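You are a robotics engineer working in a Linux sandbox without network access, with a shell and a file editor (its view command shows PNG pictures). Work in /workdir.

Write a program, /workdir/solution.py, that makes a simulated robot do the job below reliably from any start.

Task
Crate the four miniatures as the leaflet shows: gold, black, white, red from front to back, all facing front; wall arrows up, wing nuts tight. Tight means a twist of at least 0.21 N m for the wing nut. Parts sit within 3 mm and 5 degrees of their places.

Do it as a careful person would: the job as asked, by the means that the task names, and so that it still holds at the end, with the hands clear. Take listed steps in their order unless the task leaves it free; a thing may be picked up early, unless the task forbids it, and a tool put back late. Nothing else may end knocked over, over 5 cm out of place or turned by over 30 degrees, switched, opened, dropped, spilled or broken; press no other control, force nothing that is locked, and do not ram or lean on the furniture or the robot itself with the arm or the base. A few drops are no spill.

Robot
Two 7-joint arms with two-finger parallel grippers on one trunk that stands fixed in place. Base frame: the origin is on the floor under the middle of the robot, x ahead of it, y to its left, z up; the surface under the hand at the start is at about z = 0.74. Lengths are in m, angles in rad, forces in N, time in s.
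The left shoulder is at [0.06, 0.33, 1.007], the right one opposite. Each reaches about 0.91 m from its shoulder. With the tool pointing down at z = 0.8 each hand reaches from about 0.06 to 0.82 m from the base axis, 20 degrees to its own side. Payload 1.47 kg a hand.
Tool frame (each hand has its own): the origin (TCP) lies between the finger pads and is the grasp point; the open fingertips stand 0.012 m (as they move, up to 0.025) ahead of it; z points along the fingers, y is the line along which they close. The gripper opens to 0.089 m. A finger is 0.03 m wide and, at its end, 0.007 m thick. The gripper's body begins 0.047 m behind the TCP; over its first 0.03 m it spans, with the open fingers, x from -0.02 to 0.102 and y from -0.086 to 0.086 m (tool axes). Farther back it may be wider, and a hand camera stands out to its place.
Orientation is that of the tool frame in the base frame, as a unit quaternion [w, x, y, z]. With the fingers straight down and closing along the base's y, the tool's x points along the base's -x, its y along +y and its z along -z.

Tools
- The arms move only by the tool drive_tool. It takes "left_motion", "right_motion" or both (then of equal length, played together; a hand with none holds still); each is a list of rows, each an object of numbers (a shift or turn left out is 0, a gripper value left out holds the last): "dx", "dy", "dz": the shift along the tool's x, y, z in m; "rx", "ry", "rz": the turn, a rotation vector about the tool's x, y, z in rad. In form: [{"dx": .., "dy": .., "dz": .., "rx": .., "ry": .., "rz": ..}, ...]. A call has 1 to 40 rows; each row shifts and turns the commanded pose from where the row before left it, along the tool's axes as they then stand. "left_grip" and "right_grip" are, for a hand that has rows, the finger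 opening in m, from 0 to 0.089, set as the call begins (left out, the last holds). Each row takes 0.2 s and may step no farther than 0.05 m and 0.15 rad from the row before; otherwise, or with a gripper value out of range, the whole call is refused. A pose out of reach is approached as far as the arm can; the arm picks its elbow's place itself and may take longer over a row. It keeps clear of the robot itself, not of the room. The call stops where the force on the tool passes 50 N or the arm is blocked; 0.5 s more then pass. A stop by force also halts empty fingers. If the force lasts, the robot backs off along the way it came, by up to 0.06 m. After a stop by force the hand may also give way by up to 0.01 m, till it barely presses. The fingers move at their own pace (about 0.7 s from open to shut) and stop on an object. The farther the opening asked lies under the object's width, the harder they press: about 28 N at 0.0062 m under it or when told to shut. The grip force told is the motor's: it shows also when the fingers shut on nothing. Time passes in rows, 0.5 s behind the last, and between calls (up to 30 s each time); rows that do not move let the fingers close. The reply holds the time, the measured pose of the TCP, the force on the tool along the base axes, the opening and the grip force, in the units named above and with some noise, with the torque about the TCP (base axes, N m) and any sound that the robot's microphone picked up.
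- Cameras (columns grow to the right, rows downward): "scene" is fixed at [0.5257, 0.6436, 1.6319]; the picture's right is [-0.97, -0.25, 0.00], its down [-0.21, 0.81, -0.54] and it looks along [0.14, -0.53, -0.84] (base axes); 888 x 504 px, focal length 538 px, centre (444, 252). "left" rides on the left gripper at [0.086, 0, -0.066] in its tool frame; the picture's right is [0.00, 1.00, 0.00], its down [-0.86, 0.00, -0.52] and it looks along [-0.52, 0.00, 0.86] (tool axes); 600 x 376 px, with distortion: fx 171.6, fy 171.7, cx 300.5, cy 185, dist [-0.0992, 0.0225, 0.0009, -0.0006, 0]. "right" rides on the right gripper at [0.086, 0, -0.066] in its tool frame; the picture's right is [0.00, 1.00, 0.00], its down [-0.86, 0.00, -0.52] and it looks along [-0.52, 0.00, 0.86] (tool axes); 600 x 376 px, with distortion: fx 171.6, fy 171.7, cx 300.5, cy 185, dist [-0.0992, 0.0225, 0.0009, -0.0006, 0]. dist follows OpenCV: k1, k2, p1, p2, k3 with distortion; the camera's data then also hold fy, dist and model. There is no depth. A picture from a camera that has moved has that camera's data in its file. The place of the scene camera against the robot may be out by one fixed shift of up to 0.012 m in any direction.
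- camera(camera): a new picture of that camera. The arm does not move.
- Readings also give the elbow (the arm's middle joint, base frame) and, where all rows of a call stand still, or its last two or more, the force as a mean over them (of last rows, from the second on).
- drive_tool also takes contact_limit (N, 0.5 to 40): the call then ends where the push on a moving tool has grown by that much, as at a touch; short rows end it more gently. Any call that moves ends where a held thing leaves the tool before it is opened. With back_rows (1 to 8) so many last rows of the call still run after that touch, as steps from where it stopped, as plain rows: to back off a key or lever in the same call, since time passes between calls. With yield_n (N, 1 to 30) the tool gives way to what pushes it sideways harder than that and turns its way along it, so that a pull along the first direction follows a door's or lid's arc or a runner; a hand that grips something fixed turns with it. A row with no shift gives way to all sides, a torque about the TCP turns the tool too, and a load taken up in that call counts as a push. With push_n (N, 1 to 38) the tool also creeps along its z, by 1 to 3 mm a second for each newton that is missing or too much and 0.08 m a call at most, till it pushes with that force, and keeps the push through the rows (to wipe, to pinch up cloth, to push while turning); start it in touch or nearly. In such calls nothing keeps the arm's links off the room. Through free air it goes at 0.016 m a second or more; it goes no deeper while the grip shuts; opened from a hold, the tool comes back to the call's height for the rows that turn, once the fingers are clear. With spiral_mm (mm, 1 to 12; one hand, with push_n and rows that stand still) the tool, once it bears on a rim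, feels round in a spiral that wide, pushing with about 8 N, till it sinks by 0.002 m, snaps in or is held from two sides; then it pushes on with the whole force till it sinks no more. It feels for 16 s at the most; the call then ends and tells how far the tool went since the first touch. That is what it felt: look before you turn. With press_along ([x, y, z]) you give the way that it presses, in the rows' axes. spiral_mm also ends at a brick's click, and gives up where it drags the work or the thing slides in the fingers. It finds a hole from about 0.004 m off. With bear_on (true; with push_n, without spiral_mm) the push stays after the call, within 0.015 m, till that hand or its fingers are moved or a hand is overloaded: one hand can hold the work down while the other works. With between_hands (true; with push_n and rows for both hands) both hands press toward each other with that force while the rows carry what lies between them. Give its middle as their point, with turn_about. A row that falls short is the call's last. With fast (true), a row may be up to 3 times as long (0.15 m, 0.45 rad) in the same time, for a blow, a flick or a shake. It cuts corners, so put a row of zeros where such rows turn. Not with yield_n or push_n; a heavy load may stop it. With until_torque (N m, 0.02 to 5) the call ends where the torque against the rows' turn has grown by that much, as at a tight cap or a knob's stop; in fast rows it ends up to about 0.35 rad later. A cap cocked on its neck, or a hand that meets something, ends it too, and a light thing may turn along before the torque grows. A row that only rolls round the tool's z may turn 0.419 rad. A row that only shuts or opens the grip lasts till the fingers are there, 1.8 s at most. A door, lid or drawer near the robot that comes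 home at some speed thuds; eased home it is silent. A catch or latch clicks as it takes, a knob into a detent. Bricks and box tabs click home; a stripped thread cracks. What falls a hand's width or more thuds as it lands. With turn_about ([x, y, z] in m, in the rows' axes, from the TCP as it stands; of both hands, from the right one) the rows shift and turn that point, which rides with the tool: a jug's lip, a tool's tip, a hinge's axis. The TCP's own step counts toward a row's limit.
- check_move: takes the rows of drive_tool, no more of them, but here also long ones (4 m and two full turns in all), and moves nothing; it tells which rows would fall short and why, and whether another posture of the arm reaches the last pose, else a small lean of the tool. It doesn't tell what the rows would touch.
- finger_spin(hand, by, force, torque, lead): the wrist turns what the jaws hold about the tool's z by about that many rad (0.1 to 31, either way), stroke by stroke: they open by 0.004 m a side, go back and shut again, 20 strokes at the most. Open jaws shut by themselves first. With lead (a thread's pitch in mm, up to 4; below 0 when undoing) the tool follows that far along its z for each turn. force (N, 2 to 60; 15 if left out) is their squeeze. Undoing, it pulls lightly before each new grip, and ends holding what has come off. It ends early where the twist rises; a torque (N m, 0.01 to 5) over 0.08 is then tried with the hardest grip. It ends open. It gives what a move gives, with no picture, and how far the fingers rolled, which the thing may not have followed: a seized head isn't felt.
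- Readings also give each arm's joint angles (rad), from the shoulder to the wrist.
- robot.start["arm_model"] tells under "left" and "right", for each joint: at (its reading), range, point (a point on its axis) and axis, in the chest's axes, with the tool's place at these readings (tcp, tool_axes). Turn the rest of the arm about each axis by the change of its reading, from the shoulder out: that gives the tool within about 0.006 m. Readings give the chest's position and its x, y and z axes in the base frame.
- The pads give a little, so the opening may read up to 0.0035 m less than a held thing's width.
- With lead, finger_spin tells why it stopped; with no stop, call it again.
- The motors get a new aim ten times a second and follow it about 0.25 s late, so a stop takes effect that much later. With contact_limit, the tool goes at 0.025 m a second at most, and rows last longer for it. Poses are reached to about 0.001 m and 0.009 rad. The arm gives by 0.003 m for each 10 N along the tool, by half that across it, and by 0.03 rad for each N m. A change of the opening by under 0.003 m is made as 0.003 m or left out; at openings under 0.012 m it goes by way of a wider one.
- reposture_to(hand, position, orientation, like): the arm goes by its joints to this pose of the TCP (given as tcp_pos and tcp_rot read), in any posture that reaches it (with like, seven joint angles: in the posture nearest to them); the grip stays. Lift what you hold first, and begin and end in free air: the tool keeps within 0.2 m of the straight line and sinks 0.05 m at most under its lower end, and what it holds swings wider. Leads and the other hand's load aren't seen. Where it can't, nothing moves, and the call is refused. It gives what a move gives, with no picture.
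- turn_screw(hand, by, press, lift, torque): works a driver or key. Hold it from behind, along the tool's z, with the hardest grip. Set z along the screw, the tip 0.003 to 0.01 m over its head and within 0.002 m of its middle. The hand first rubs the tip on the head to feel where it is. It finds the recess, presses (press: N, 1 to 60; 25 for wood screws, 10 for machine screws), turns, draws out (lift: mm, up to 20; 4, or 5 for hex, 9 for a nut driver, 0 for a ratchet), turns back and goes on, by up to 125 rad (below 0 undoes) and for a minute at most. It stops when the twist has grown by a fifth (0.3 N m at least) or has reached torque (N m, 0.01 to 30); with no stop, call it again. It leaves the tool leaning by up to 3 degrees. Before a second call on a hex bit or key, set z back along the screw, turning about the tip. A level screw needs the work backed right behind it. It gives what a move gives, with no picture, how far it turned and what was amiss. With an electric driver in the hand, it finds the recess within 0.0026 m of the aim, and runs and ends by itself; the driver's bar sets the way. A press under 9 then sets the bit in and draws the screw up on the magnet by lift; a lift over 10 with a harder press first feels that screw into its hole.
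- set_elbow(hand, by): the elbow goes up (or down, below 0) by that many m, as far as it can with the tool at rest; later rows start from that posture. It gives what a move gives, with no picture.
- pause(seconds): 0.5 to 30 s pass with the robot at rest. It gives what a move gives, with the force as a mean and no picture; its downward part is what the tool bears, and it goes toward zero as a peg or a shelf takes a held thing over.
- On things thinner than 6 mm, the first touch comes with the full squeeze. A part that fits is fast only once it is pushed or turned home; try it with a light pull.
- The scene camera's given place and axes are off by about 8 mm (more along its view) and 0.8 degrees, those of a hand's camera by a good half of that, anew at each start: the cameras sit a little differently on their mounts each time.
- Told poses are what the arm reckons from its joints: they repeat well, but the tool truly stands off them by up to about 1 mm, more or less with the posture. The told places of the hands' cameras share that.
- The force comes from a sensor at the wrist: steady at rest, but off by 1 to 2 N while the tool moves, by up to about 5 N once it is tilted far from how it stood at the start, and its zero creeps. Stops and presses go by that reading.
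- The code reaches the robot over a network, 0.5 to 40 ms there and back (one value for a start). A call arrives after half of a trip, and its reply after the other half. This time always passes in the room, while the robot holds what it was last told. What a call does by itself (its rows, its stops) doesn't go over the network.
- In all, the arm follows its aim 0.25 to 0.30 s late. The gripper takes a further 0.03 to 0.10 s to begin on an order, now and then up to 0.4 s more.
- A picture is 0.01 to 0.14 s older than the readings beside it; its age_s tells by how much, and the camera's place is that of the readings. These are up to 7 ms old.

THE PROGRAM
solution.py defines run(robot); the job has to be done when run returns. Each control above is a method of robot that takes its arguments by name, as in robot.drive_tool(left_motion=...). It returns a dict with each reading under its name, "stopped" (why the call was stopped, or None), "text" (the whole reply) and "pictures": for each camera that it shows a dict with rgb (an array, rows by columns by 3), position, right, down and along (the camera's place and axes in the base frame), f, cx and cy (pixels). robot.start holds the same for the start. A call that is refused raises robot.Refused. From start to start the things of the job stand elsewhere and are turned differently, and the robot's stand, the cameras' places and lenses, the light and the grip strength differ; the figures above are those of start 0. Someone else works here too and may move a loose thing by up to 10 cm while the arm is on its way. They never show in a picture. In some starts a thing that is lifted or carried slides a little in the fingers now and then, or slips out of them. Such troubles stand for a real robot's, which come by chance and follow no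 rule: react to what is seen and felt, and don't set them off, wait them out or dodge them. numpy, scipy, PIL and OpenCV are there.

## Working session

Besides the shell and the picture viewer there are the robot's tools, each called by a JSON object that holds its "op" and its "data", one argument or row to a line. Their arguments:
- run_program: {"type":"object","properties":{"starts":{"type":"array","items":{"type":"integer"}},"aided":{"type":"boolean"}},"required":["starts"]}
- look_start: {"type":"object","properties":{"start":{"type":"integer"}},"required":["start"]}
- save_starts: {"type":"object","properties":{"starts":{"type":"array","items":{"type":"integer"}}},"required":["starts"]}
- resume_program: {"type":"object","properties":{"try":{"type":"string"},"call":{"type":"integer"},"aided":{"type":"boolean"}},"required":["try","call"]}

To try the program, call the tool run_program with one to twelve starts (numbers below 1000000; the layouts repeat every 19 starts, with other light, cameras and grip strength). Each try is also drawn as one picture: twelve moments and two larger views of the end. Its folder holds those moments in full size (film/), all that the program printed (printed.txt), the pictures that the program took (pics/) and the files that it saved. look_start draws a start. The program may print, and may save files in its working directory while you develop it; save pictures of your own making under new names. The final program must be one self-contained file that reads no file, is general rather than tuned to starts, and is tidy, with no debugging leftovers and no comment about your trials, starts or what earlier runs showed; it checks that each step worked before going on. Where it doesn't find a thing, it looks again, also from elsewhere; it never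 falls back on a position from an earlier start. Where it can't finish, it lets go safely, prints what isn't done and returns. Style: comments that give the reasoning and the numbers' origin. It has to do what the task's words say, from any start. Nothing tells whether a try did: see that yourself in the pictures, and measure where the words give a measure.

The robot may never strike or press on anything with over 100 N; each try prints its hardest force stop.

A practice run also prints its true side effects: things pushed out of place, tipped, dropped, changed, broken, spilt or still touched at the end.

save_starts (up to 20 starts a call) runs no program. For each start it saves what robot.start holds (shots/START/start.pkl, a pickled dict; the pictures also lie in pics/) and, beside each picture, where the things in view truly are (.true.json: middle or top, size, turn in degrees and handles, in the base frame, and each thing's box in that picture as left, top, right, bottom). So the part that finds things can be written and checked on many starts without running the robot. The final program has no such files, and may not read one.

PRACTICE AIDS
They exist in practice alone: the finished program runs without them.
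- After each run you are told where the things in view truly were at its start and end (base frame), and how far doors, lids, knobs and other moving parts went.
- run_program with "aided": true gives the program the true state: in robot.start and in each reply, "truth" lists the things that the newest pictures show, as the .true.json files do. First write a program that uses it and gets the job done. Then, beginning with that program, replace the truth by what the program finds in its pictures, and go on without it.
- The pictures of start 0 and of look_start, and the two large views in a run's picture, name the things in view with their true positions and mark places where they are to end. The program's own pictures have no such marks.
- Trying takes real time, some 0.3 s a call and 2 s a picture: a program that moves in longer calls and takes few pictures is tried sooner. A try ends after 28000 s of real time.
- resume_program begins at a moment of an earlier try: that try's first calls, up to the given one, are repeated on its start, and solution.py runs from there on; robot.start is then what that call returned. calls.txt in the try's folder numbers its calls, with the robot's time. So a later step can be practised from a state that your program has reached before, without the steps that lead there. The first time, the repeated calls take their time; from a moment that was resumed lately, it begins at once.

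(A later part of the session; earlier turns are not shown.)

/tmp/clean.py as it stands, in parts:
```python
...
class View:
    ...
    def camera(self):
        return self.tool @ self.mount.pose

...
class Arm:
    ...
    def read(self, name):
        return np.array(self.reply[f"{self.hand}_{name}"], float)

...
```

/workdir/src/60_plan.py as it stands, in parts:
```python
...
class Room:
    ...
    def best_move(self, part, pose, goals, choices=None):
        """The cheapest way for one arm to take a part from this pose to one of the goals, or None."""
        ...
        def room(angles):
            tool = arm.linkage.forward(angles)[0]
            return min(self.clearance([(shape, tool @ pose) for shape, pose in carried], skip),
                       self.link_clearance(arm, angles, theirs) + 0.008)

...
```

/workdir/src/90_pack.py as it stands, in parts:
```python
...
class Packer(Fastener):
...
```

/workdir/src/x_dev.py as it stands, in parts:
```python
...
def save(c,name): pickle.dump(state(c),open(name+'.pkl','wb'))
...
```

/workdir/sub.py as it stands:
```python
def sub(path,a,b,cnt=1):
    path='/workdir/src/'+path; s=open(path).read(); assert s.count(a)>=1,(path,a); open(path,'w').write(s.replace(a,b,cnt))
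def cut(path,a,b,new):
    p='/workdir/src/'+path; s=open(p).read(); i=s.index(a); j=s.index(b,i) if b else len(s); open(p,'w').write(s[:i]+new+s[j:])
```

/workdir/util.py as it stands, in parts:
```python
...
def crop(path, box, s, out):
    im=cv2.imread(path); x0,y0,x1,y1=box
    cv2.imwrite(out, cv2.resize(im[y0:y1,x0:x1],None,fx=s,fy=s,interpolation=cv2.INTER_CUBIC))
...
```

```bash
cd /workdir && cat src/x31.py && cat build.sh && diff -r bak/src_048 src | grep -v '^Only' | head -150
```

```text
def run(robot):
    global INSIDE
    c=Packer(robot); note('CELL',c); restore(c,'/workdir/runs/049_start157/step9.pkl')
    for a in c.arms: a.offset=np.zeros(3); a.aim=a.pose; a.parked=False
    w=min(c.parts('wall'),key=lambda t:t.middle[0]); w.pose=pickle.load(open('/tmp/wpose.pkl','rb')); w.stray=True
    arm=c.left
    for k,(ins,lo,hi) in enumerate([(.016,9.55,9.65),(0,6,9),(.016,6,9),(.016,8.9,9.35),(.016,9.55,99),(.016,0,99),(.016,0,99)]):
      try:
        INSIDE=ins; plate_holds.cache_clear(); c.seek(w)
        for h in [h for h in plate_holds('wall') if lo<=h.cost<hi]:
            ways=arm.linkage.may_reach(w.pose@first_pose(h)) and c.room.ways_from(arm,w,w.pose,h)
            if ways: break
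        else: note('TRIAL',k,'no hold'); continue
        m=Move(arm,h,*ways,None,None); w.move=m; p0=w.middle
        c.come_over(arm,w,m.source); ok=c.reach_round(arm,w,m); arm.grip(0)
        note('TRIAL',k,ins,'cost %.2f'%h.cost,(w.pose@first_pose(h))[:3,2],p0*1e3,ok,'opening %.1f'%(arm.opening*1e3),arm.read('contact_force'))
        robot.camera(camera='scene'); arm.look()
        if arm.opening>.003:
            arm.move(shift(z=.02)@arm.aim,step=.005); note('TRIAL lifted',arm.opening,arm.read('contact_force'),arm.read('moment')); arm.move(shift(z=-.02)@arm.aim,step=.005,contact_limit=5)
        arm.grip(h.stages[0][1])
        arm.move(*[w.pose@p for p,o in h.stages[:6][::-1]],step=.005,contact_limit=8)
        arm.move(arm.aim@shift(z=-.03),step=.005); arm.retreat()
      except Exception: note(traceback.format_exc())
#!/bin/bash
# ./build.sh [extra dev file]: concatenates the final sources (plus dev hooks and a dev file) into solution.py
cd /workdir; if [ -n "$1" ]; then cat src/[1-9][0-9]_*.py src/x_dev.py $1 > solution.py; else cat src/[1-9][0-9]_*.py > solution.py; fi; python -m py_compile solution.py
diff -r bak/src_048/60_plan.py src/60_plan.py
31a32,38
> # As one edge of a plate is raised, the other may sink off a rack's cleats; that draws the raised one back by this much.
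> INSIDE = 0.016
> 
> 
> def first_pose(hold):
>     """Where the tool first comes to the part."""
>     return hold.stages[0][0] if hold.stages else hold.pose
74c81,82
<     one until the plate lies along its pad.  Only then does it slide deeper, and the other finger close in by steps."""
---
>     one until the plate lies along its pad.  Only then does it slide deeper, and the other finger close in by steps.
>     The pad can push the plate but not pull it, so it keeps inside that arc."""
87c95
<         stages.append((inverse(rest) @ pivot @ turn(x=side * slant * share) @ inverse(pivot)
---
>         stages.append((inverse(rest) @ shift(z=-INSIDE * share) @ pivot @ turn(x=side * slant * share) @ inverse(pivot)
159a168,171
>     def failures_at(self, tool):
>         """How many grasps have failed within about 20 mm and 15 degrees of a pose."""
>         return sum(np.abs((tool - failed)[:3] * (1, 1, 1, 12)).max() < 0.25 for failed in self.failures)
> 
176c188
<         cost += 3 * sum(np.abs((tool - failed)[:3] * (1, 1, 1, 20)).max() < 0.25 for failed in self.failures)
---
>         cost += 3 * self.failures_at(tool)
232c244
<                 tool = pose @ (hold.stages[0][0] if hold.stages else hold.pose)
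---
>                 tool = pose @ first_pose(hold)
diff -r bak/src_048/80_handle.py src/80_handle.py
145c145
<         tool = part.pose @ (stages[0][0] if stages else move.hold.pose)
---
>         tool = part.pose @ first_pose(move.hold)
diff -r bak/src_048/90_pack.py src/90_pack.py
63c63,64
<         for quarters in ((0,), (1, 3), (2,))[:max(wrong, 1)]:
---
>         # A sure hold counts for more than a move saved: scoops that cost over 6 get hardly 10 mm under the plate.
>         for (low, high), quarters in itertools.product(((0, 6), (6, 9), (9, np.inf)), ((0,), (1, 3), (2,))[:max(wrong, 1)]):
68c69,70
<             move = goals and self.room.best_move(plate, plate.pose, goals, plate_holds(plate.kind))
---
>             choices = [hold for hold in plate_holds(plate.kind) if low <= hold.cost + 3 * self.room.failures_at(plate.pose @ first_pose(hold)) < high]
>             move = goals and self.room.best_move(plate, plate.pose, goals, choices)
```

```bash
cd /workdir && sed -n 1,125p src/60_plan.py && sed -n 215,275p src/60_plan.py && sed -n 45,90p src/90_pack.py
```

```text
# ------------------------------------------------------------------ planning

# The tool in the part's frame; the shut jaws may stand closer than the width by the give.  A part that has
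# to be scooped up is first raised in stages: each is the tool's pose and opening, in the frame in which it lay.
Hold = collections.namedtuple("Hold", "pose width give cost stages", defaults=[()])
# From a grasp up into free air; back is the direction in which the fingers come off the part.
Way = collections.namedtuple("Way", "poses angles opening cost back")
Move = collections.namedtuple("Move", "arm hold source lift goal target")
# Tipping a nut onto its base: the way down, the tool's poses in the nut's frame, and how the nut will stand.
Sweep = collections.namedtuple("Sweep", "arm way poses upright")
# Pushing a part along: the way down behind it, and the way up where it is left.
Slide = collections.namedtuple("Slide", "arm way end")

# Where the fingers take each kind of part, in mm: its width, the heights of the fingertips over
# its underside, and the places along it; best first.  Tips stay 1.5 mm or more over what it rests on.
GRIPS = {
    "black comb": (26, (9, 13), (0, 32, -32)),
    "blue comb": (26, (16.5,), (0, 32, -32)),
    "miniature": (13, (72, 78), (0, 25, -25)),
    "wall": (5, (95,), (0, 25, -25)),
    "lid": (20, (8,), (0, 20, -20)),
    "batten": (18, (2.5,), (0, 30, -30, 62, -62)),
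    "nut": (2.5, (NUT_BODY + 2, NUT_BODY + 3.5), (0,)),
}
# Set on its edge and tipped by this many degrees, a long part falls onto its next side: that is about 10 more
# than brings its middle over the edge, and leaves the lower finger clear of the mat.
TIPPED = {"black comb": 55, "blue comb": 56, "batten": 45}
PINCH = 20.0        # holds that cost this much leave it open how the part sits in the fingers
FINGER = 15.0       # half a finger's width, mm
# As one edge of a plate is raised, the other may sink off a rack's cleats; that draws the raised one back by this much.
INSIDE = 0.016


def first_pose(hold):
    """Where the tool first comes to the part."""
    return hold.stages[0][0] if hold.stages else hold.pose


def hold_at(rest, tips, yaw, lean, width, give, cost):
    """The hold on a part that lies in this pose, with the middle of the fingertips' edge at this point (mm)."""
    tool = pointing_down(np.array(tips) * MM, yaw, lean * DEG) @ shift(z=-tip_reach(width * MM))
    return Hold(inverse(rest) @ tool, width * MM, give * MM, cost)


@functools.lru_cache(maxsize=None)
def holds(kind):
    """The ways to hold a part, best first.  A lean along the part brings far and near places into reach."""
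    width, heights, places = GRIPS[kind]
    found, give = [], 14 if "comb" in kind else 2       # foam gives by about 9 mm
    for yaw, lean, height, along in itertools.product((0, np.pi), range(-40, 70, 10), heights, places):
        # With a lean, one corner of the tip is the lowest; it keeps that height.
        if kind != "nut" or lean == 0:
            found.append(hold_at(np.eye(4), (along, 0, height + FINGER * abs(np.sin(lean * DEG))), yaw, lean, width, give,
                                 (lean / 20) ** 2 + abs(along) / 12 + heights.index(height) - lean / 400))
    if kind == "nut":
        # Where the board's edge or a neighbour is in the way, any pinch will do to lay it elsewhere; best is one along its axis.
        # Leaning, the hand comes within 25 mm of the crate's side.
        for pose, yaw, (aside, lean) in itertools.product([resting(kind, roll)[0] for roll in RESTS[kind]], np.arange(12) * np.pi / 6,
                                                          ((0, 0), (6, 0), (-6, 0), (11, 0), (-11, 0), (-8, -25), (-4, -18))):
            tips = (aside * np.cos(yaw), aside * np.sin(yaw), 1.5 - FINGER * np.sin(lean * DEG))
            found.append(hold_at(pose, tips, yaw, lean, 32, 30, PINCH + abs(aside) / 6 - lean / 10 + 2 * abs(np.sin(yaw)) + abs(np.sin(2 * yaw))))
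    elif kind in TIPPED:
        # On its side or upside down, a long part is taken by its top, 7 to 9 mm deep.
        for roll, yaw, lean, along in itertools.product(RESTS[kind][1:], (0, np.pi), (0, 20, -20, 40), (0, 32, -32)):
            rest, (_, width, height) = resting(kind, roll)
            tips = 0.63 * height / MM + FINGER * abs(np.sin(lean * DEG)) / 2
            found.append(hold_at(rest, (along, 0, tips), yaw, lean, width / MM, give, 6 + (lean / 20) ** 2 + abs(along) / 12))
    return sorted(found, key=lambda hold: hold.cost)


def standing(kind, quarters):
    """A plate's pose as it stands on one of its edges, turned by so many quarter turns in its own plane."""
    middle, size = bulk(kind)
    return shift(z=size[2 * (1 - quarters % 2)] / 2) @ turn(y=quarters * np.pi / 2) @ shift(*-middle)


def scoop_stages(kind, quarters, hold, side, slant, reach):
    """One finger slants down past the edge of a lying plate, by this reach, and raises that edge about the opposite
    one until the plate lies along its pad.  Only then does it slide deeper, and the other finger close in by steps.
    The pad can push the plate but not pull it, so it keeps inside that arc."""
    rest, (_, size) = standing(kind, quarters), bulk(kind)
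    edge, pivot = shift(0, side * hold.width / 2, size[2 * (1 - quarters % 2)]), shift(0, side * hold.width / 2, 0)
    tool, stages = rest @ hold.pose, []
    # In the final hold the tips' deeper corner lies this much farther over the edge.
    deeper = edge[2, 3] - apply(tool, (0, 0, tip_reach(hold.width)))[2] + FINGER * MM * abs(tool[2, 0]) - reach
    wide = (hold.width + reach * np.sin(slant)) / np.cos(slant) + 10 * MM
    # For each stage: the share of the slant that the plate is raised by, the finger's distance from it, and the opening.
    steps = [(0, 1.5 * MM, wide)] + [(share, -MM, wide) for share in (0, 0.25, 0.5, 0.75, 1)]
    steps += [(1.0, 0, opening) for opening in np.arange(wide, hold.width + 8 * MM, -0.01)] + [(1.0, 0, hold.width)]
    for share, apart, opening in steps:
        opened = shift(0, side * (apart - (opening - hold.width) / 2), deeper * (apart != 0)) @ tool @ shift(
            z=tip_reach(hold.width) - tip_reach(opening))
        stages.append((inverse(rest) @ shift(z=-INSIDE * share) @ pivot @ turn(x=side * slant * share) @ inverse(pivot)
                       @ edge @ turn(x=side * slant * (1 - share)) @ inverse(edge) @ opened, opening))
    return stages


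@functools.lru_cache(maxsize=None)
def plate_holds(kind):
    """Holds all round a miniature or a wall that has fallen, best first."""
    width, size, found = GRIPS[kind][0], bulk(kind)[1] / MM, []
    for quarters, yaw, lean, share in itertools.product(range(4), (0, np.pi), (0, 20, -20, 40, -40, 60, -60), (0, 0.5, -0.5, 1, -1)):
        length, height = size[[2, 0] if quarters % 2 else [0, 2]]
        for depth in (18, 11):
            tips = (share * (length / 2 - FINGER), 0, height - depth + FINGER * abs(np.sin(lean * DEG)) * (depth > 15))
            hold = hold_at(standing(kind, quarters), tips, yaw, lean, width, 2, (lean / 30) ** 2 + abs(share) + (18 - depth) / 5)
            found.append(hold)
            for side, slant, reach in itertools.product(SIDES, (32, 40, 48), (17, 13, 9, 6.5)) if depth > 15 and abs(lean) < 30 else ():
                found.append(hold._replace(cost=hold.cost + slant / 30 + abs(lean) / 10 + 50 / reach,
                                           stages=scoop_stages(kind, quarters, hold, side, slant * DEG, reach * MM)))
    return sorted(found, key=lambda hold: hold.cost)


class Room:
    """What is known to stand where, and ways for the arms through it."""

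    ROOMY = 0.025       # kept on swings, whose exact path the robot chooses
    CLOSE = 0.0008      # kept by the fingers on straight moves

    def __init__(self, arms):
        self.arms, self.things, self.fixtures = arms, [], []
        self.failures = []      # tool poses at which a grasp has failed
        arms[0].other, arms[1].other = arms[::-1]
        openings = np.maximum(hold.width + np.array([0.014, 0.009, 0.005]), 0.013)
        tool = pose @ hold.pose
        return self.way(arm, part, tool, inverse(hold.pose), openings, abs(tool[2, 1]) > 0.3 and pose is part.pose)

    def ways_from(self, arm, part, pose, hold):
        """The way down to a part and the way up with it, or None.  They differ if it is scooped up."""
        if not hold.stages:
            way = self.way_to(arm, part, pose, hold)
            return way and (way, way)
        (first, opening), (last, _) = hold.stages[0], hold.stages[-1]
        source = self.way(arm, part, pose @ first, None, [opening], True)
        for tool, opening in hold.stages[1:] if source else ():
            if self.posture(arm, pose @ tool) is None or self.clearance([(gripper_shape(opening), pose @ tool)], [part], 0.003) < self.CLOSE:
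                return None
        # The edge that it turns about may touch something, and then slides up along that.
        raised = shift(z=0.02) @ pose @ last @ shift(z=-8 * MM) @ inverse(hold.pose)
        if source and self.clearance([(part.shape, raised)], [part, self.leaflet], 0.003) > 0:
            lift = self.way(arm, part, pose @ last, inverse(hold.pose), [hold.width], False)
            return lift and (source, lift)
        return None

    def best_move(self, part, pose, goals, choices=None):
        """The cheapest way for one arm to take a part from this pose to one of the goals, or None."""
        best, least = None, np.inf
        for hold in choices or [hold for hold in holds(part.kind) if hold.cost < PINCH]:
            if hold.cost >= least:
                break
            for arm in self.arms:
                reached = [goal for goal in goals if arm.linkage.may_reach(goal @ hold.pose)]
                tool = pose @ first_pose(hold)
                ways = reached and arm.linkage.may_reach(tool) and self.ways_from(arm, part, pose, hold)
                for goal in reached if ways else ():
                    target = self.way_to(arm, part, goal, hold)
                    if target:
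                        move = Move(arm, hold, *ways, goal, target)
                        cost = hold.cost + move.source.cost + target.cost + 0.1 * np.abs(move.lift.angles - target.angles).max()
                        if cost < least and self.joins(part, move):
                            best, least = move, cost
                        if len(goals) > 4:
                            break
            least -= 0.05 if best else 0        # a fair move ends the search soon
        return best

    def sweep(self, nut, pose):
        """How a lying nut can be tipped onto its base, or None.  One finger goes edge first between the wings and
        pushes the body 11.5 mm up: well over its middle, so that it tips before it slides, and over it once it stands."""
        spot = pose @ inverse(resting("nut", nut_roll(pose))[0])
        upright, farther = spot @ shift(y=0.016), spot @ shift(y=0.021)
        carried = any(t.distance(farther[None, :3, 3]) < MM for t in self.things + self.fixtures if t is not nut)
        if not carried or self.clearance([(nut.shape, shift(z=2 * MM) @ at) for at in (upright, farther)], [nut], MM) < MM:
            return None
        found = []
        for arm, yaw, side in itertools.product(self.arms, (np.pi / 2, -np.pi / 2), SIDES):
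            # The finger is 7 mm thick; opened by 30 mm, the other one stays clear of the wings.
            tools = [spot @ pointing_down((0, (edge - FINGER) * MM, height * MM), yaw) @ shift(0, 0.0185 * side, -tip_reach(0.03))
                     for edge, height in ((-9, 10), (0, 11.5), (17, 11.5))]
            way = self.way(arm, nut, tools[0], None, [0.03], False)
            if (way and self.posture(arm, tools[-1]) is not None
                    and self.clearance([(gripper_shape(0.03), tools[-1])], [nut], 0.003) > self.CLOSE):
                found.append(Sweep(arm, way, [inverse(pose) @ tool for tool in tools], inverse(pose) @ upright))
        return min(found, key=lambda sweep: sweep.way.cost, default=None)
                rest = shift(z=MM) @ resting(part.kind, roll - np.sign(roll) * TIPPED[part.kind])[0]
            spots = (spot for spot in itertools.islice(self.free_spots(part, 0.04 if part.kind == "nut" else 0.02, zones), 40) if useful(part, spot))
            goals = [spot @ turn(z=yaw * DEG) @ rest for spot in itertools.islice(spots, 8) for yaw in yaws]
            goals = [goal for goal in goals if part.kind != "nut" or not roll or self.room.sweep(part, goal)]
            move = self.room.best_move(part, part.pose, goals, None if upright else holds(part.kind))
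            if move:
                note('ASIDE', part.kind, upright, roll, move.arm.hand, 'cost %.1f' % move.hold.cost, 'from', part.middle * 1000, 'to', move.goal[:3, 3] * 1000)
                self.pick(part, move)
                self.set_down(move.arm, move.goal, move.target)
                return True
        note('NO ASIDE', parts[0].kind, [p.middle * 1000 for p in parts])
        return False

    def rack(self, plate):
        """Stands a plate in a free rack: right way up if the arm can turn it that far, or else on its side or its
        head, from where the next move turns it on.  False if it can't be brought nearer to upright."""
        in_rack = abs(plate.pose[2, 1]) < 0.1 and plate.extent[0][2] < self.board.pose[2, 3] + 4 * MM
        wrong = round(np.arccos(plate.pose[2, 2].clip(-1, 1)) / (np.pi / 2)) if in_rack else 3
        # A sure hold counts for more than a move saved: scoops that cost over 6 get hardly 10 mm under the plate.
        for (low, high), quarters in itertools.product(((0, 6), (6, 9), (9, np.inf)), ((0,), (1, 3), (2,))[:max(wrong, 1)]):
            goals = [rack @ turn(z=yaw) @ standing(plate.kind, count)
                     for rack in rack_places(plate.kind, self.board) for yaw in (0, np.pi) for count in quarters]
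            goals = [goal for goal in goals if self.open_above(plate, goal, self.others(self.board))]
            goals.sort(key=lambda goal: gap(goal, plate.pose)[1])
            choices = [hold for hold in plate_holds(plate.kind) if low <= hold.cost + 3 * self.room.failures_at(plate.pose @ first_pose(hold)) < high]
            move = goals and self.room.best_move(plate, plate.pose, goals, choices)
            if move:
                note('RACK', plate.kind, plate.colour, quarters, move.arm.hand, 'cost %.1f' % move.hold.cost, 'stages', len(move.hold.stages), 'tool z', move.source.poses[0][:3, 2], 'to', move.goal[:3, 3] * 1000)
                self.pick(plate, move)
                self.set_down(move.arm, move.goal, move.target)
                return True
        note('NO RACK', plate.kind, plate.colour)
        return False

    def rescue(self, part):
        """Takes a part to where it stands by itself.  False if no arm can get at it."""
        if part.kind in RACK_DEPTH:
            return self.rack(part)
        return self.set_aside([part], [self.surroundings(0, 52)])

    def work_free(self, part):
        """Pushes a lying part that no hand can get at to where one can, three times at the most.  It is kept
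        on the board, or else 30 mm inside the bench's edges.  False if there is no such place or no way to it."""
        before, on_board, found = part.pose, not overhangs(part, self.board), []
        if part.slides == 3 or part.extent[1][2] > self.board.pose[2, 3] + 0.06:
            return False
```

```bash
cd /workdir && sed -n 125,200p src/80_handle.py
```

```text
        """Measures a part anew where it lies.  False if it isn't there: true fits find 0.42 to 0.9 of its edges, false ones under 0.3."""
        if part.seat is not None:
            self.measure(part, [view])
            return True
        if part.stray:      # it has just been measured from five sides
            return True
        before, small, tries = part.pose, part.kind == "nut", []
        for part.pose in rockings(before) if small else [before]:
            tries += [(*fit([view], [part], {part: slack_at_rest(part)}, self.things, (4, 3, 2) if small else (8, 5, 3, 2))[0], part.pose)]
        support, count, part.pose = max(tries, key=lambda t: t[0])
        note('   confirm', '%.2f %d' % (support, count), as_six(inverse(before) @ part.pose) * 1000, 'views', view.n)
        seen = support > 0.35 and count >= 20
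        part.pose = part.pose if seen else before
        if small:
            bed(part, self.ground(part.middle)[0])
        return seen or count < 20

    def reach_round(self, arm, part, move):
        """Brings the open fingers round a part, from 40 mm away.  False if something stops them."""
        back, stages = move.source.back, move.hold.stages
        tool = part.pose @ first_pose(move.hold)
        # A part that leans would drop when the upper finger pushes it, so the lower one meets it first.
        tool = tool @ shift(y=MM * np.sign(tool[2, 1]) * (abs(tool[2, 1]) > 0.15 and not stages))
        # A lying nut's wings may touch the ground, so the fingers feel for that and stay just over it, also as they shut.
        lying, grows = part.kind == "nut" and abs(part.pose[2, 2]) < 0.7, tip_reach(0.018) - tip_reach(arm.opening)
        if arm.move(shift(*0.04 * back) @ tool, shift(*6 * MM * back) @ tool, step=5 * MM, contact_limit=6):
            if lying:       # pushed aside by the first finger, it would swivel out of the grip
                tool = arm.centre(shift(z=6 * MM) @ tool) @ tool
            arm.move(shift(z=-(2.5 * MM + grows) * lying) @ tool, step=MM, contact_limit=4)
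            if lying:
                note('   ground', (arm.pose[:3, 3] - tool[:3, 3]) * 1000, arm.read('contact_force'))
                arm.move(shift(z=MM + grows) @ arm.aim)
        note('   down', as_six(inverse(tool) @ arm.pose) * 1000, arm.read('contact_force'), arm.reply['stopped'], 'q3 %.2f' % arm.angles[2])
        if (arm.pose - tool)[:3, 3] @ back > 3 * MM:
            return False
        for pose, opening in stages[1:]:
            arrived = arm.move(part.pose @ pose, step=3 * MM, contact_limit=12)
            note('   scoop', arrived, arm.read('contact_force'), arm.opening)
            if not arrived:
                return False
            if move.hold.width < opening < arm.opening - 5 * MM:
                arm.grip(opening)
        return True

    def come_over(self, arm, part, way):
        """Comes down to 60 mm over a part, for a last look in case someone has moved it."""
        arm.retreat()
        arm.grip(way.opening)
        self.descend(arm, way, 0.06)
        if not self.confirm(part, arm.look()):
            raise missing(part)

    def grasp(self, part, move):
        """Shuts the fingers on a part."""
        arm, way, part.move = move.arm, move.source, move
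        self.come_over(arm, part, way)
        if self.reach_round(arm, part, move):
            arm.grip(0)
            note('   shut %.1f' % (arm.opening * 1000), arm.read('contact_force'), arm.read('gripper_force'))
            if gripping(arm, part):
                return
            arm.grip(way.opening)
        self.room.failures.append(way.poses[0])
        arm.move(shift(*0.03 * way.back) @ arm.aim, step=5 * MM)
        raise missing(part)

    def pick(self, part, move):
        """Takes a part up into free air."""
        arm, lift = move.arm, move.lift
        self.grasp(part, move)
        # Whatever leans on it will have moved.
        for other in self.others(part):
            other.lost |= other.stray and self.room.clearance([(other.shape, other.pose)], self.others(part) + self.room.fixtures) < 0.01
        part.refuge = (move.goal, move.target) if part.stray else (part.pose, move.source)
        upright = part.pose[2, 2] > 0.7
        part.pose = inverse(move.hold.pose) if move.hold.stages else between_pads(inverse(arm.pose) @ part.pose, move.hold)
```

```bash
cd /workdir && python - <<'E'
from sub import *
sub('90_pack.py',"move = goals and self.room.best_move(plate, plate.pose, goals, choices)","move = goals and choices and self.room.best_move(plate, plate.pose, goals, choices)")
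s=open('src/x31.py').read()
s=s.replace("    c=Packer(robot);","    for n in ('left','right','scene'): robot.start['pictures'][n]=robot.camera(camera=n)['pictures'][n]\n    c=Packer(robot);")
open('src/x31.py','w').write(s)
E
./build.sh src/x31.py
```

```text
(no output)
```

{"op": "resume_program", "data": {
  "try": "049_start157",
  "call": 509
}}

```text
start 157: the program ran to its end; ended at 1633 s after 243 calls; force stops 0; side effects: none; picture: runs/051_start157/film.png
truly, at the start (base frame, m): gold framed miniature middle [0.467, 0.27, 0.794], turned -90.0 degrees; crate wall middle [0.547, 0.435, 0.805], turned -90.0 degrees; black framed miniature middle [0.307, 0.27, 0.794], turned -90.0 degrees; crate wall middle [0.467, 0.435, 0.805], turned -90.0 degrees; white framed miniature middle [0.547, 0.27, 0.794], turned -90.0 degrees; crate wall middle [0.387, 0.435, 0.805], turned -90.0 degrees; red framed miniature middle [0.387, 0.27, 0.794], turned -90.0 degrees; crate wall middle [0.307, 0.435, 0.805], turned -90.0 degrees; black foam comb middle [0.356, 0.002, 0.762], turned 11.0 degrees; blue foam comb middle [0.507, -0.05, 0.761], turned -90.0 degrees; lid batten middle [0.344, 0.193, 0.755], turned -2.0 degrees; black foam comb middle [0.245, -0.308, 0.759], turned 165.0 degrees; blue foam comb middle [0.583, -0.114, 0.761], turned -113.0 degrees; lid batten middle [0.297, 0.085, 0.755], turned 0.0 degrees; crate lid middle [0.48, -0.302, 0.763], turned 125.0 degrees; wing nut middle [0.327, -0.17, 0.758], turned 0.0 degrees
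truly, at the end (base frame, m): gold framed miniature middle [0.438, 0.085, 0.826], turned -90.0 degrees; crate wall middle [0.547, 0.435, 0.805], turned -90.0 degrees; black framed miniature middle [0.47, 0.085, 0.826], turned -90.0 degrees; crate wall middle [0.404, 0.235, 0.765], turned 18.0 degrees; white framed miniature middle [0.502, 0.086, 0.826], turned -90.0 degrees; crate wall middle [0.561, 0.084, 0.827], turned -90.0 degrees; red framed miniature middle [0.534, 0.085, 0.826], turned -90.0 degrees; crate wall middle [0.408, 0.085, 0.827], turned -90.0 degrees; black foam comb middle [0.486, 0.125, 0.784], turned -90.0 degrees; blue foam comb middle [0.485, 0.045, 0.869], turned -90.0 degrees; lid batten middle [0.369, -0.016, 0.755], turned 0.0 degrees; black foam comb middle [0.486, 0.045, 0.784], turned 90.0 degrees; blue foam comb middle [0.486, 0.126, 0.869], turned -89.0 degrees; lid batten middle [0.297, 0.085, 0.755], turned 0.0 degrees; crate lid middle [0.48, -0.302, 0.763], turned 125.0 degrees; wing nut middle [0.327, -0.17, 0.758], turned 0.0 degrees
```

```bash
cd /workdir && ls runs/051_start157 runs/051_start157/pics | head -60; grep -E "TRIAL|Traceback|Error|scoop|down" runs/051_start157/log.txt | cut -c1-200 | head -120
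```

```text
runs/051_start157:
calls.txt
film
film.png
log.txt
pics
printed.txt
solution.py
views

runs/051_start157/pics:
560_left.json
560_left.png
561_left.json
561_left.png
562_right.json
562_right.png
563_scene.json
563_scene.png
566_left.json
566_left.png
568_left.json
568_left.png
570_left.json
570_left.png
572_left.json
572_left.png
574_left.json
574_left.png
580_left.json
580_left.png
594_scene.json
594_scene.png
595_left.json
595_left.png
602_left.json
602_left.png
604_left.json
604_left.png
606_left.json
606_left.png
608_left.json
608_left.png
610_left.json
610_left.png
616_left.json
616_left.png
630_scene.json
630_scene.png
631_left.json
631_left.png
638_left.json
638_left.png
640_left.json
640_left.png
642_left.json
642_left.png
644_left.json
644_left.png
646_left.json
1108.5 cpu 15.0    down [-0.32 -0.35 -0.17  1.78 -5.34  3.  ] [-0.8 -1.   1. ] None q3 -0.11
1109.7 cpu 15.0    scoop True [-0.7 -1.4  1. ] 0.0281
1112.8 cpu 15.0    scoop True [-1.1 -1.1  0.4] 0.0281
1116.0 cpu 15.0    scoop True [-0.7 -0.8  1.1] 0.0281
1119.2 cpu 15.0    scoop True [-0.9 -1.   0.3] 0.0281
1122.5 cpu 15.0    scoop True [-0.7 -1.   0.8] 0.0281
1124.3 cpu 15.1    scoop True [-0.5 -1.   1. ] 0.0281
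1125.6 cpu 15.1    scoop True [-0.6 -0.9  1.4] 0.0281
1128.1 cpu 15.1    scoop True [-0.1 -1.   0.5] 0.0168
1129.0 cpu 15.1 TRIAL 0 0.016 cost 9.60 [ 0.42  0.57 -0.7 ] [389.11 233.13 766.78] True opening 0.0 [-0.1 -1.1  0.5]
1194.2 cpu 29.4    down [-0.41 -0.52 -0.03 -0.13 -0.26 -1.  ] [-0.1 -1.5  1. ] None q3 -0.04
1195.4 cpu 29.4    scoop True [-0.3 -1.3  1.2] 0.032
1198.5 cpu 29.4    scoop True [-0.6 -1.2  1. ] 0.032
1201.7 cpu 29.4    scoop True [-0.1 -0.9  0.7] 0.032
1204.8 cpu 29.4    scoop True [-0.4 -1.6  1. ] 0.032
1208.0 cpu 29.4    scoop True [-0.4 -1.3  1.2] 0.032
1209.3 cpu 29.4    scoop True [-0.5 -1.4  1.4] 0.032
1210.7 cpu 29.4    scoop True [-0.3 -0.8  1.2] 0.032
1213.2 cpu 29.4    scoop True [-0.7 -1.5  1.3] 0.0221
1214.3 cpu 29.4 TRIAL 1 0 cost 6.45 [ 0.6   0.29 -0.75] [396.77 237.86 766.41] True opening 0.0 [-0.4 -1.6  1.1]
1277.5 cpu 42.7    down [ 2.18 -0.62 -0.04  2.29 -0.06  3.74] [-0.6 -1.4  1.7] None q3 -0.04
1278.7 cpu 42.7    scoop True [-0.1 -1.2  1.4] 0.0267
1281.8 cpu 42.7    scoop True [-0.5 -1.4  1.3] 0.0267
1285.0 cpu 42.7    scoop True [-0.6 -1.2  1.4] 0.0267
1288.1 cpu 42.7    scoop True [-0.2 -1.5  1.6] 0.0267
1291.5 cpu 42.7    scoop True [ 0.  -1.2  1.5] 0.0267
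1293.2 cpu 42.7    scoop True [-0.7 -1.4  1.4] 0.0267
1294.6 cpu 42.7    scoop True [-0.2 -1.5  1.4] 0.0267
1297.1 cpu 42.7    scoop True [-0.2 -1.7  1.7] 0.0168
1298.2 cpu 42.7 TRIAL 2 0.016 cost 7.66 [ 0.6   0.34 -0.73] [403.99 243.14 766.17] True opening 0.0 [-0.3 -1.6  1.5]
1356.6 cpu 57.0    down [-0.17 -0.58  0.59 -1.73 -2.54  0.91] [-0.1 -1.4  1.6] None q3 0.03
1357.7 cpu 57.0    scoop True [-0.5 -1.6  1.9] 0.0248
1360.9 cpu 57.0    scoop True [-0.8 -1.5  1.4] 0.0248
1364.0 cpu 57.0    scoop True [-0.3 -1.7  1.1] 0.0248
1367.2 cpu 57.0    scoop True [-0.3 -1.5  1.2] 0.0248
1370.5 cpu 57.0    scoop True [-0.7 -1.5  1.2] 0.0248
1372.3 cpu 57.0    scoop True [-0.2 -1.8  1.5] 0.0248
1373.6 cpu 57.0    scoop True [-0.4 -1.5  1.3] 0.0248
1375.9 cpu 57.0    scoop True [-0.5 -2.2  1.6] 0.0149
1376.9 cpu 57.0 TRIAL 3 0.016 cost 9.29 [ 0.59  0.34 -0.73] [411.01 248.14 765.91] True opening 0.0 [-0.5 -2.1  1.8]
1434.6 cpu 70.1    down [ 0.58  0.36  0.24 -1.47  0.13 -4.63] [-0.5 -1.8  1. ] None q3 -0.06
1435.8 cpu 70.1    scoop True [-1.  -1.8  1.4] 0.0281
1438.9 cpu 70.1    scoop True [-0.5 -1.4  1.7] 0.0281
1442.1 cpu 70.1    scoop True [-0.6 -1.8  1.4] 0.0281
1445.2 cpu 70.1    scoop True [-1.1 -1.5  1.3] 0.0281
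1448.6 cpu 70.1    scoop True [-0.6 -1.6  1.3] 0.0281
1450.3 cpu 70.1    scoop True [-0.5 -1.5  1.4] 0.0281
1451.7 cpu 70.1    scoop True [-0.5 -1.2  1.1] 0.0281
1454.2 cpu 70.1    scoop True [ 0.  -2.   1.4] 0.0168
1455.1 cpu 70.1 TRIAL 4 0.016 cost 9.60 [ 0.38  0.62 -0.69] [418.33 252.81 766.3 ] True opening 0.0 [-0.3 -1.6  1.5]
1516.1 cpu 84.4    down [ 0.39 -0.29  0.07  4.3   1.01 -3.36] [ 0.3 -1.8  0.8] None q3 0.02
1517.2 cpu 84.4    scoop True [ 0.2 -1.3  1.4] 0.032
1520.4 cpu 84.4    scoop True [ 0.1 -1.5  0.9] 0.032
1523.5 cpu 84.4    scoop True [ 0.1 -1.8  1.1] 0.032
1526.7 cpu 84.4    scoop True [-0.3 -1.   1.5] 0.032
1530.0 cpu 84.5    scoop True [-0.4 -1.2  0.7] 0.032
1531.4 cpu 84.5    scoop True [ 0.1 -1.1  0.8] 0.032
1532.8 cpu 84.5    scoop True [-0.1 -1.6  1.1] 0.032
1535.2 cpu 84.5    scoop True [-0.6 -1.3  0.9] 0.0221
1536.2 cpu 84.5 TRIAL 5 0.016 cost 6.45 [-0.55 -0.36 -0.76] [425.91 258.06 765.72] True opening 0.0 [-0.7 -1.8  1. ]
1593.5 cpu 99.3    down [-1.13 -0.26  1.27  4.22 -0.52 -1.83] [-0.4 -1.8  1.4] None q3 -0.01
1594.7 cpu 99.3    scoop True [ 0.  -1.4  1.4] 0.032
1597.8 cpu 99.3    scoop True [ 0.6 -1.3  0.9] 0.032
1601.0 cpu 99.3    scoop True [ 0.4 -1.1  0.8] 0.032
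1604.1 cpu 99.3    scoop True [-0.1 -1.6  1.6] 0.032
1607.5 cpu 99.4    scoop True [-0.3 -1.6  0.6] 0.032
1608.8 cpu 99.4    scoop True [-0.2 -1.6  1.3] 0.032
1610.2 cpu 99.4    scoop True [-0.3 -1.5  1. ] 0.032
1612.7 cpu 99.4    scoop True [ 0.4 -1.7  1.1] 0.0221
1613.6 cpu 99.4 TRIAL 6 0.016 cost 6.45 [-0.58 -0.32 -0.75] [415.17 252.78 766.24] True opening 6.3 [ 4.1 -1.3  3.4]
1615.5 cpu 99.4 TRIAL lifted 0.0053 [-0.3 -1.8  0.8] [ 0.25 -0.12 -0.09]
```

```bash
cd /workdir && ls runs/051_start157/pics/*scene.png runs/051_start157/film; python - <<'E'
from PIL import Image
import glob
fs=sorted(glob.glob('runs/051_start157/pics/*_left.png'))
sc=sorted(glob.glob('runs/051_start157/pics/*_scene.png'))
ims=[]
for s in sc[1:]:
    n=int(s.split('/')[-1][:3])
    a=Image.open(s).crop((400,120,700,350)).resize((490,376))
    b=Image.open('runs/051_start157/pics/%03d_left.png'%(n+1))
    ims.append((a,b))
W=Image.new('RGB',(1090*2,376*4))
for i,(a,b) in enumerate(ims):
    W.paste(a,((i%2)*1090,(i//2)*376)); W.paste(b,((i%2)*1090+490,(i//2)*376))
W.save('/tmp/m.png')
E
```

```text
runs/051_start157/pics/563_scene.png
runs/051_start157/pics/594_scene.png
runs/051_start157/pics/630_scene.png
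runs/051_start157/pics/665_scene.png
runs/051_start157/pics/699_scene.png
runs/051_start157/pics/733_scene.png
runs/051_start157/pics/768_scene.png
runs/051_start157/pics/802_scene.png

runs/051_start157/film:
00_1062s.png
01_1062s.png
02_1129s.png
03_1192s.png
04_1214s.png
05_1298s.png
06_1367s.png
07_1450s.png
08_1455s.png
09_1533s.png
10_1614s.png
11_1633s.png
```

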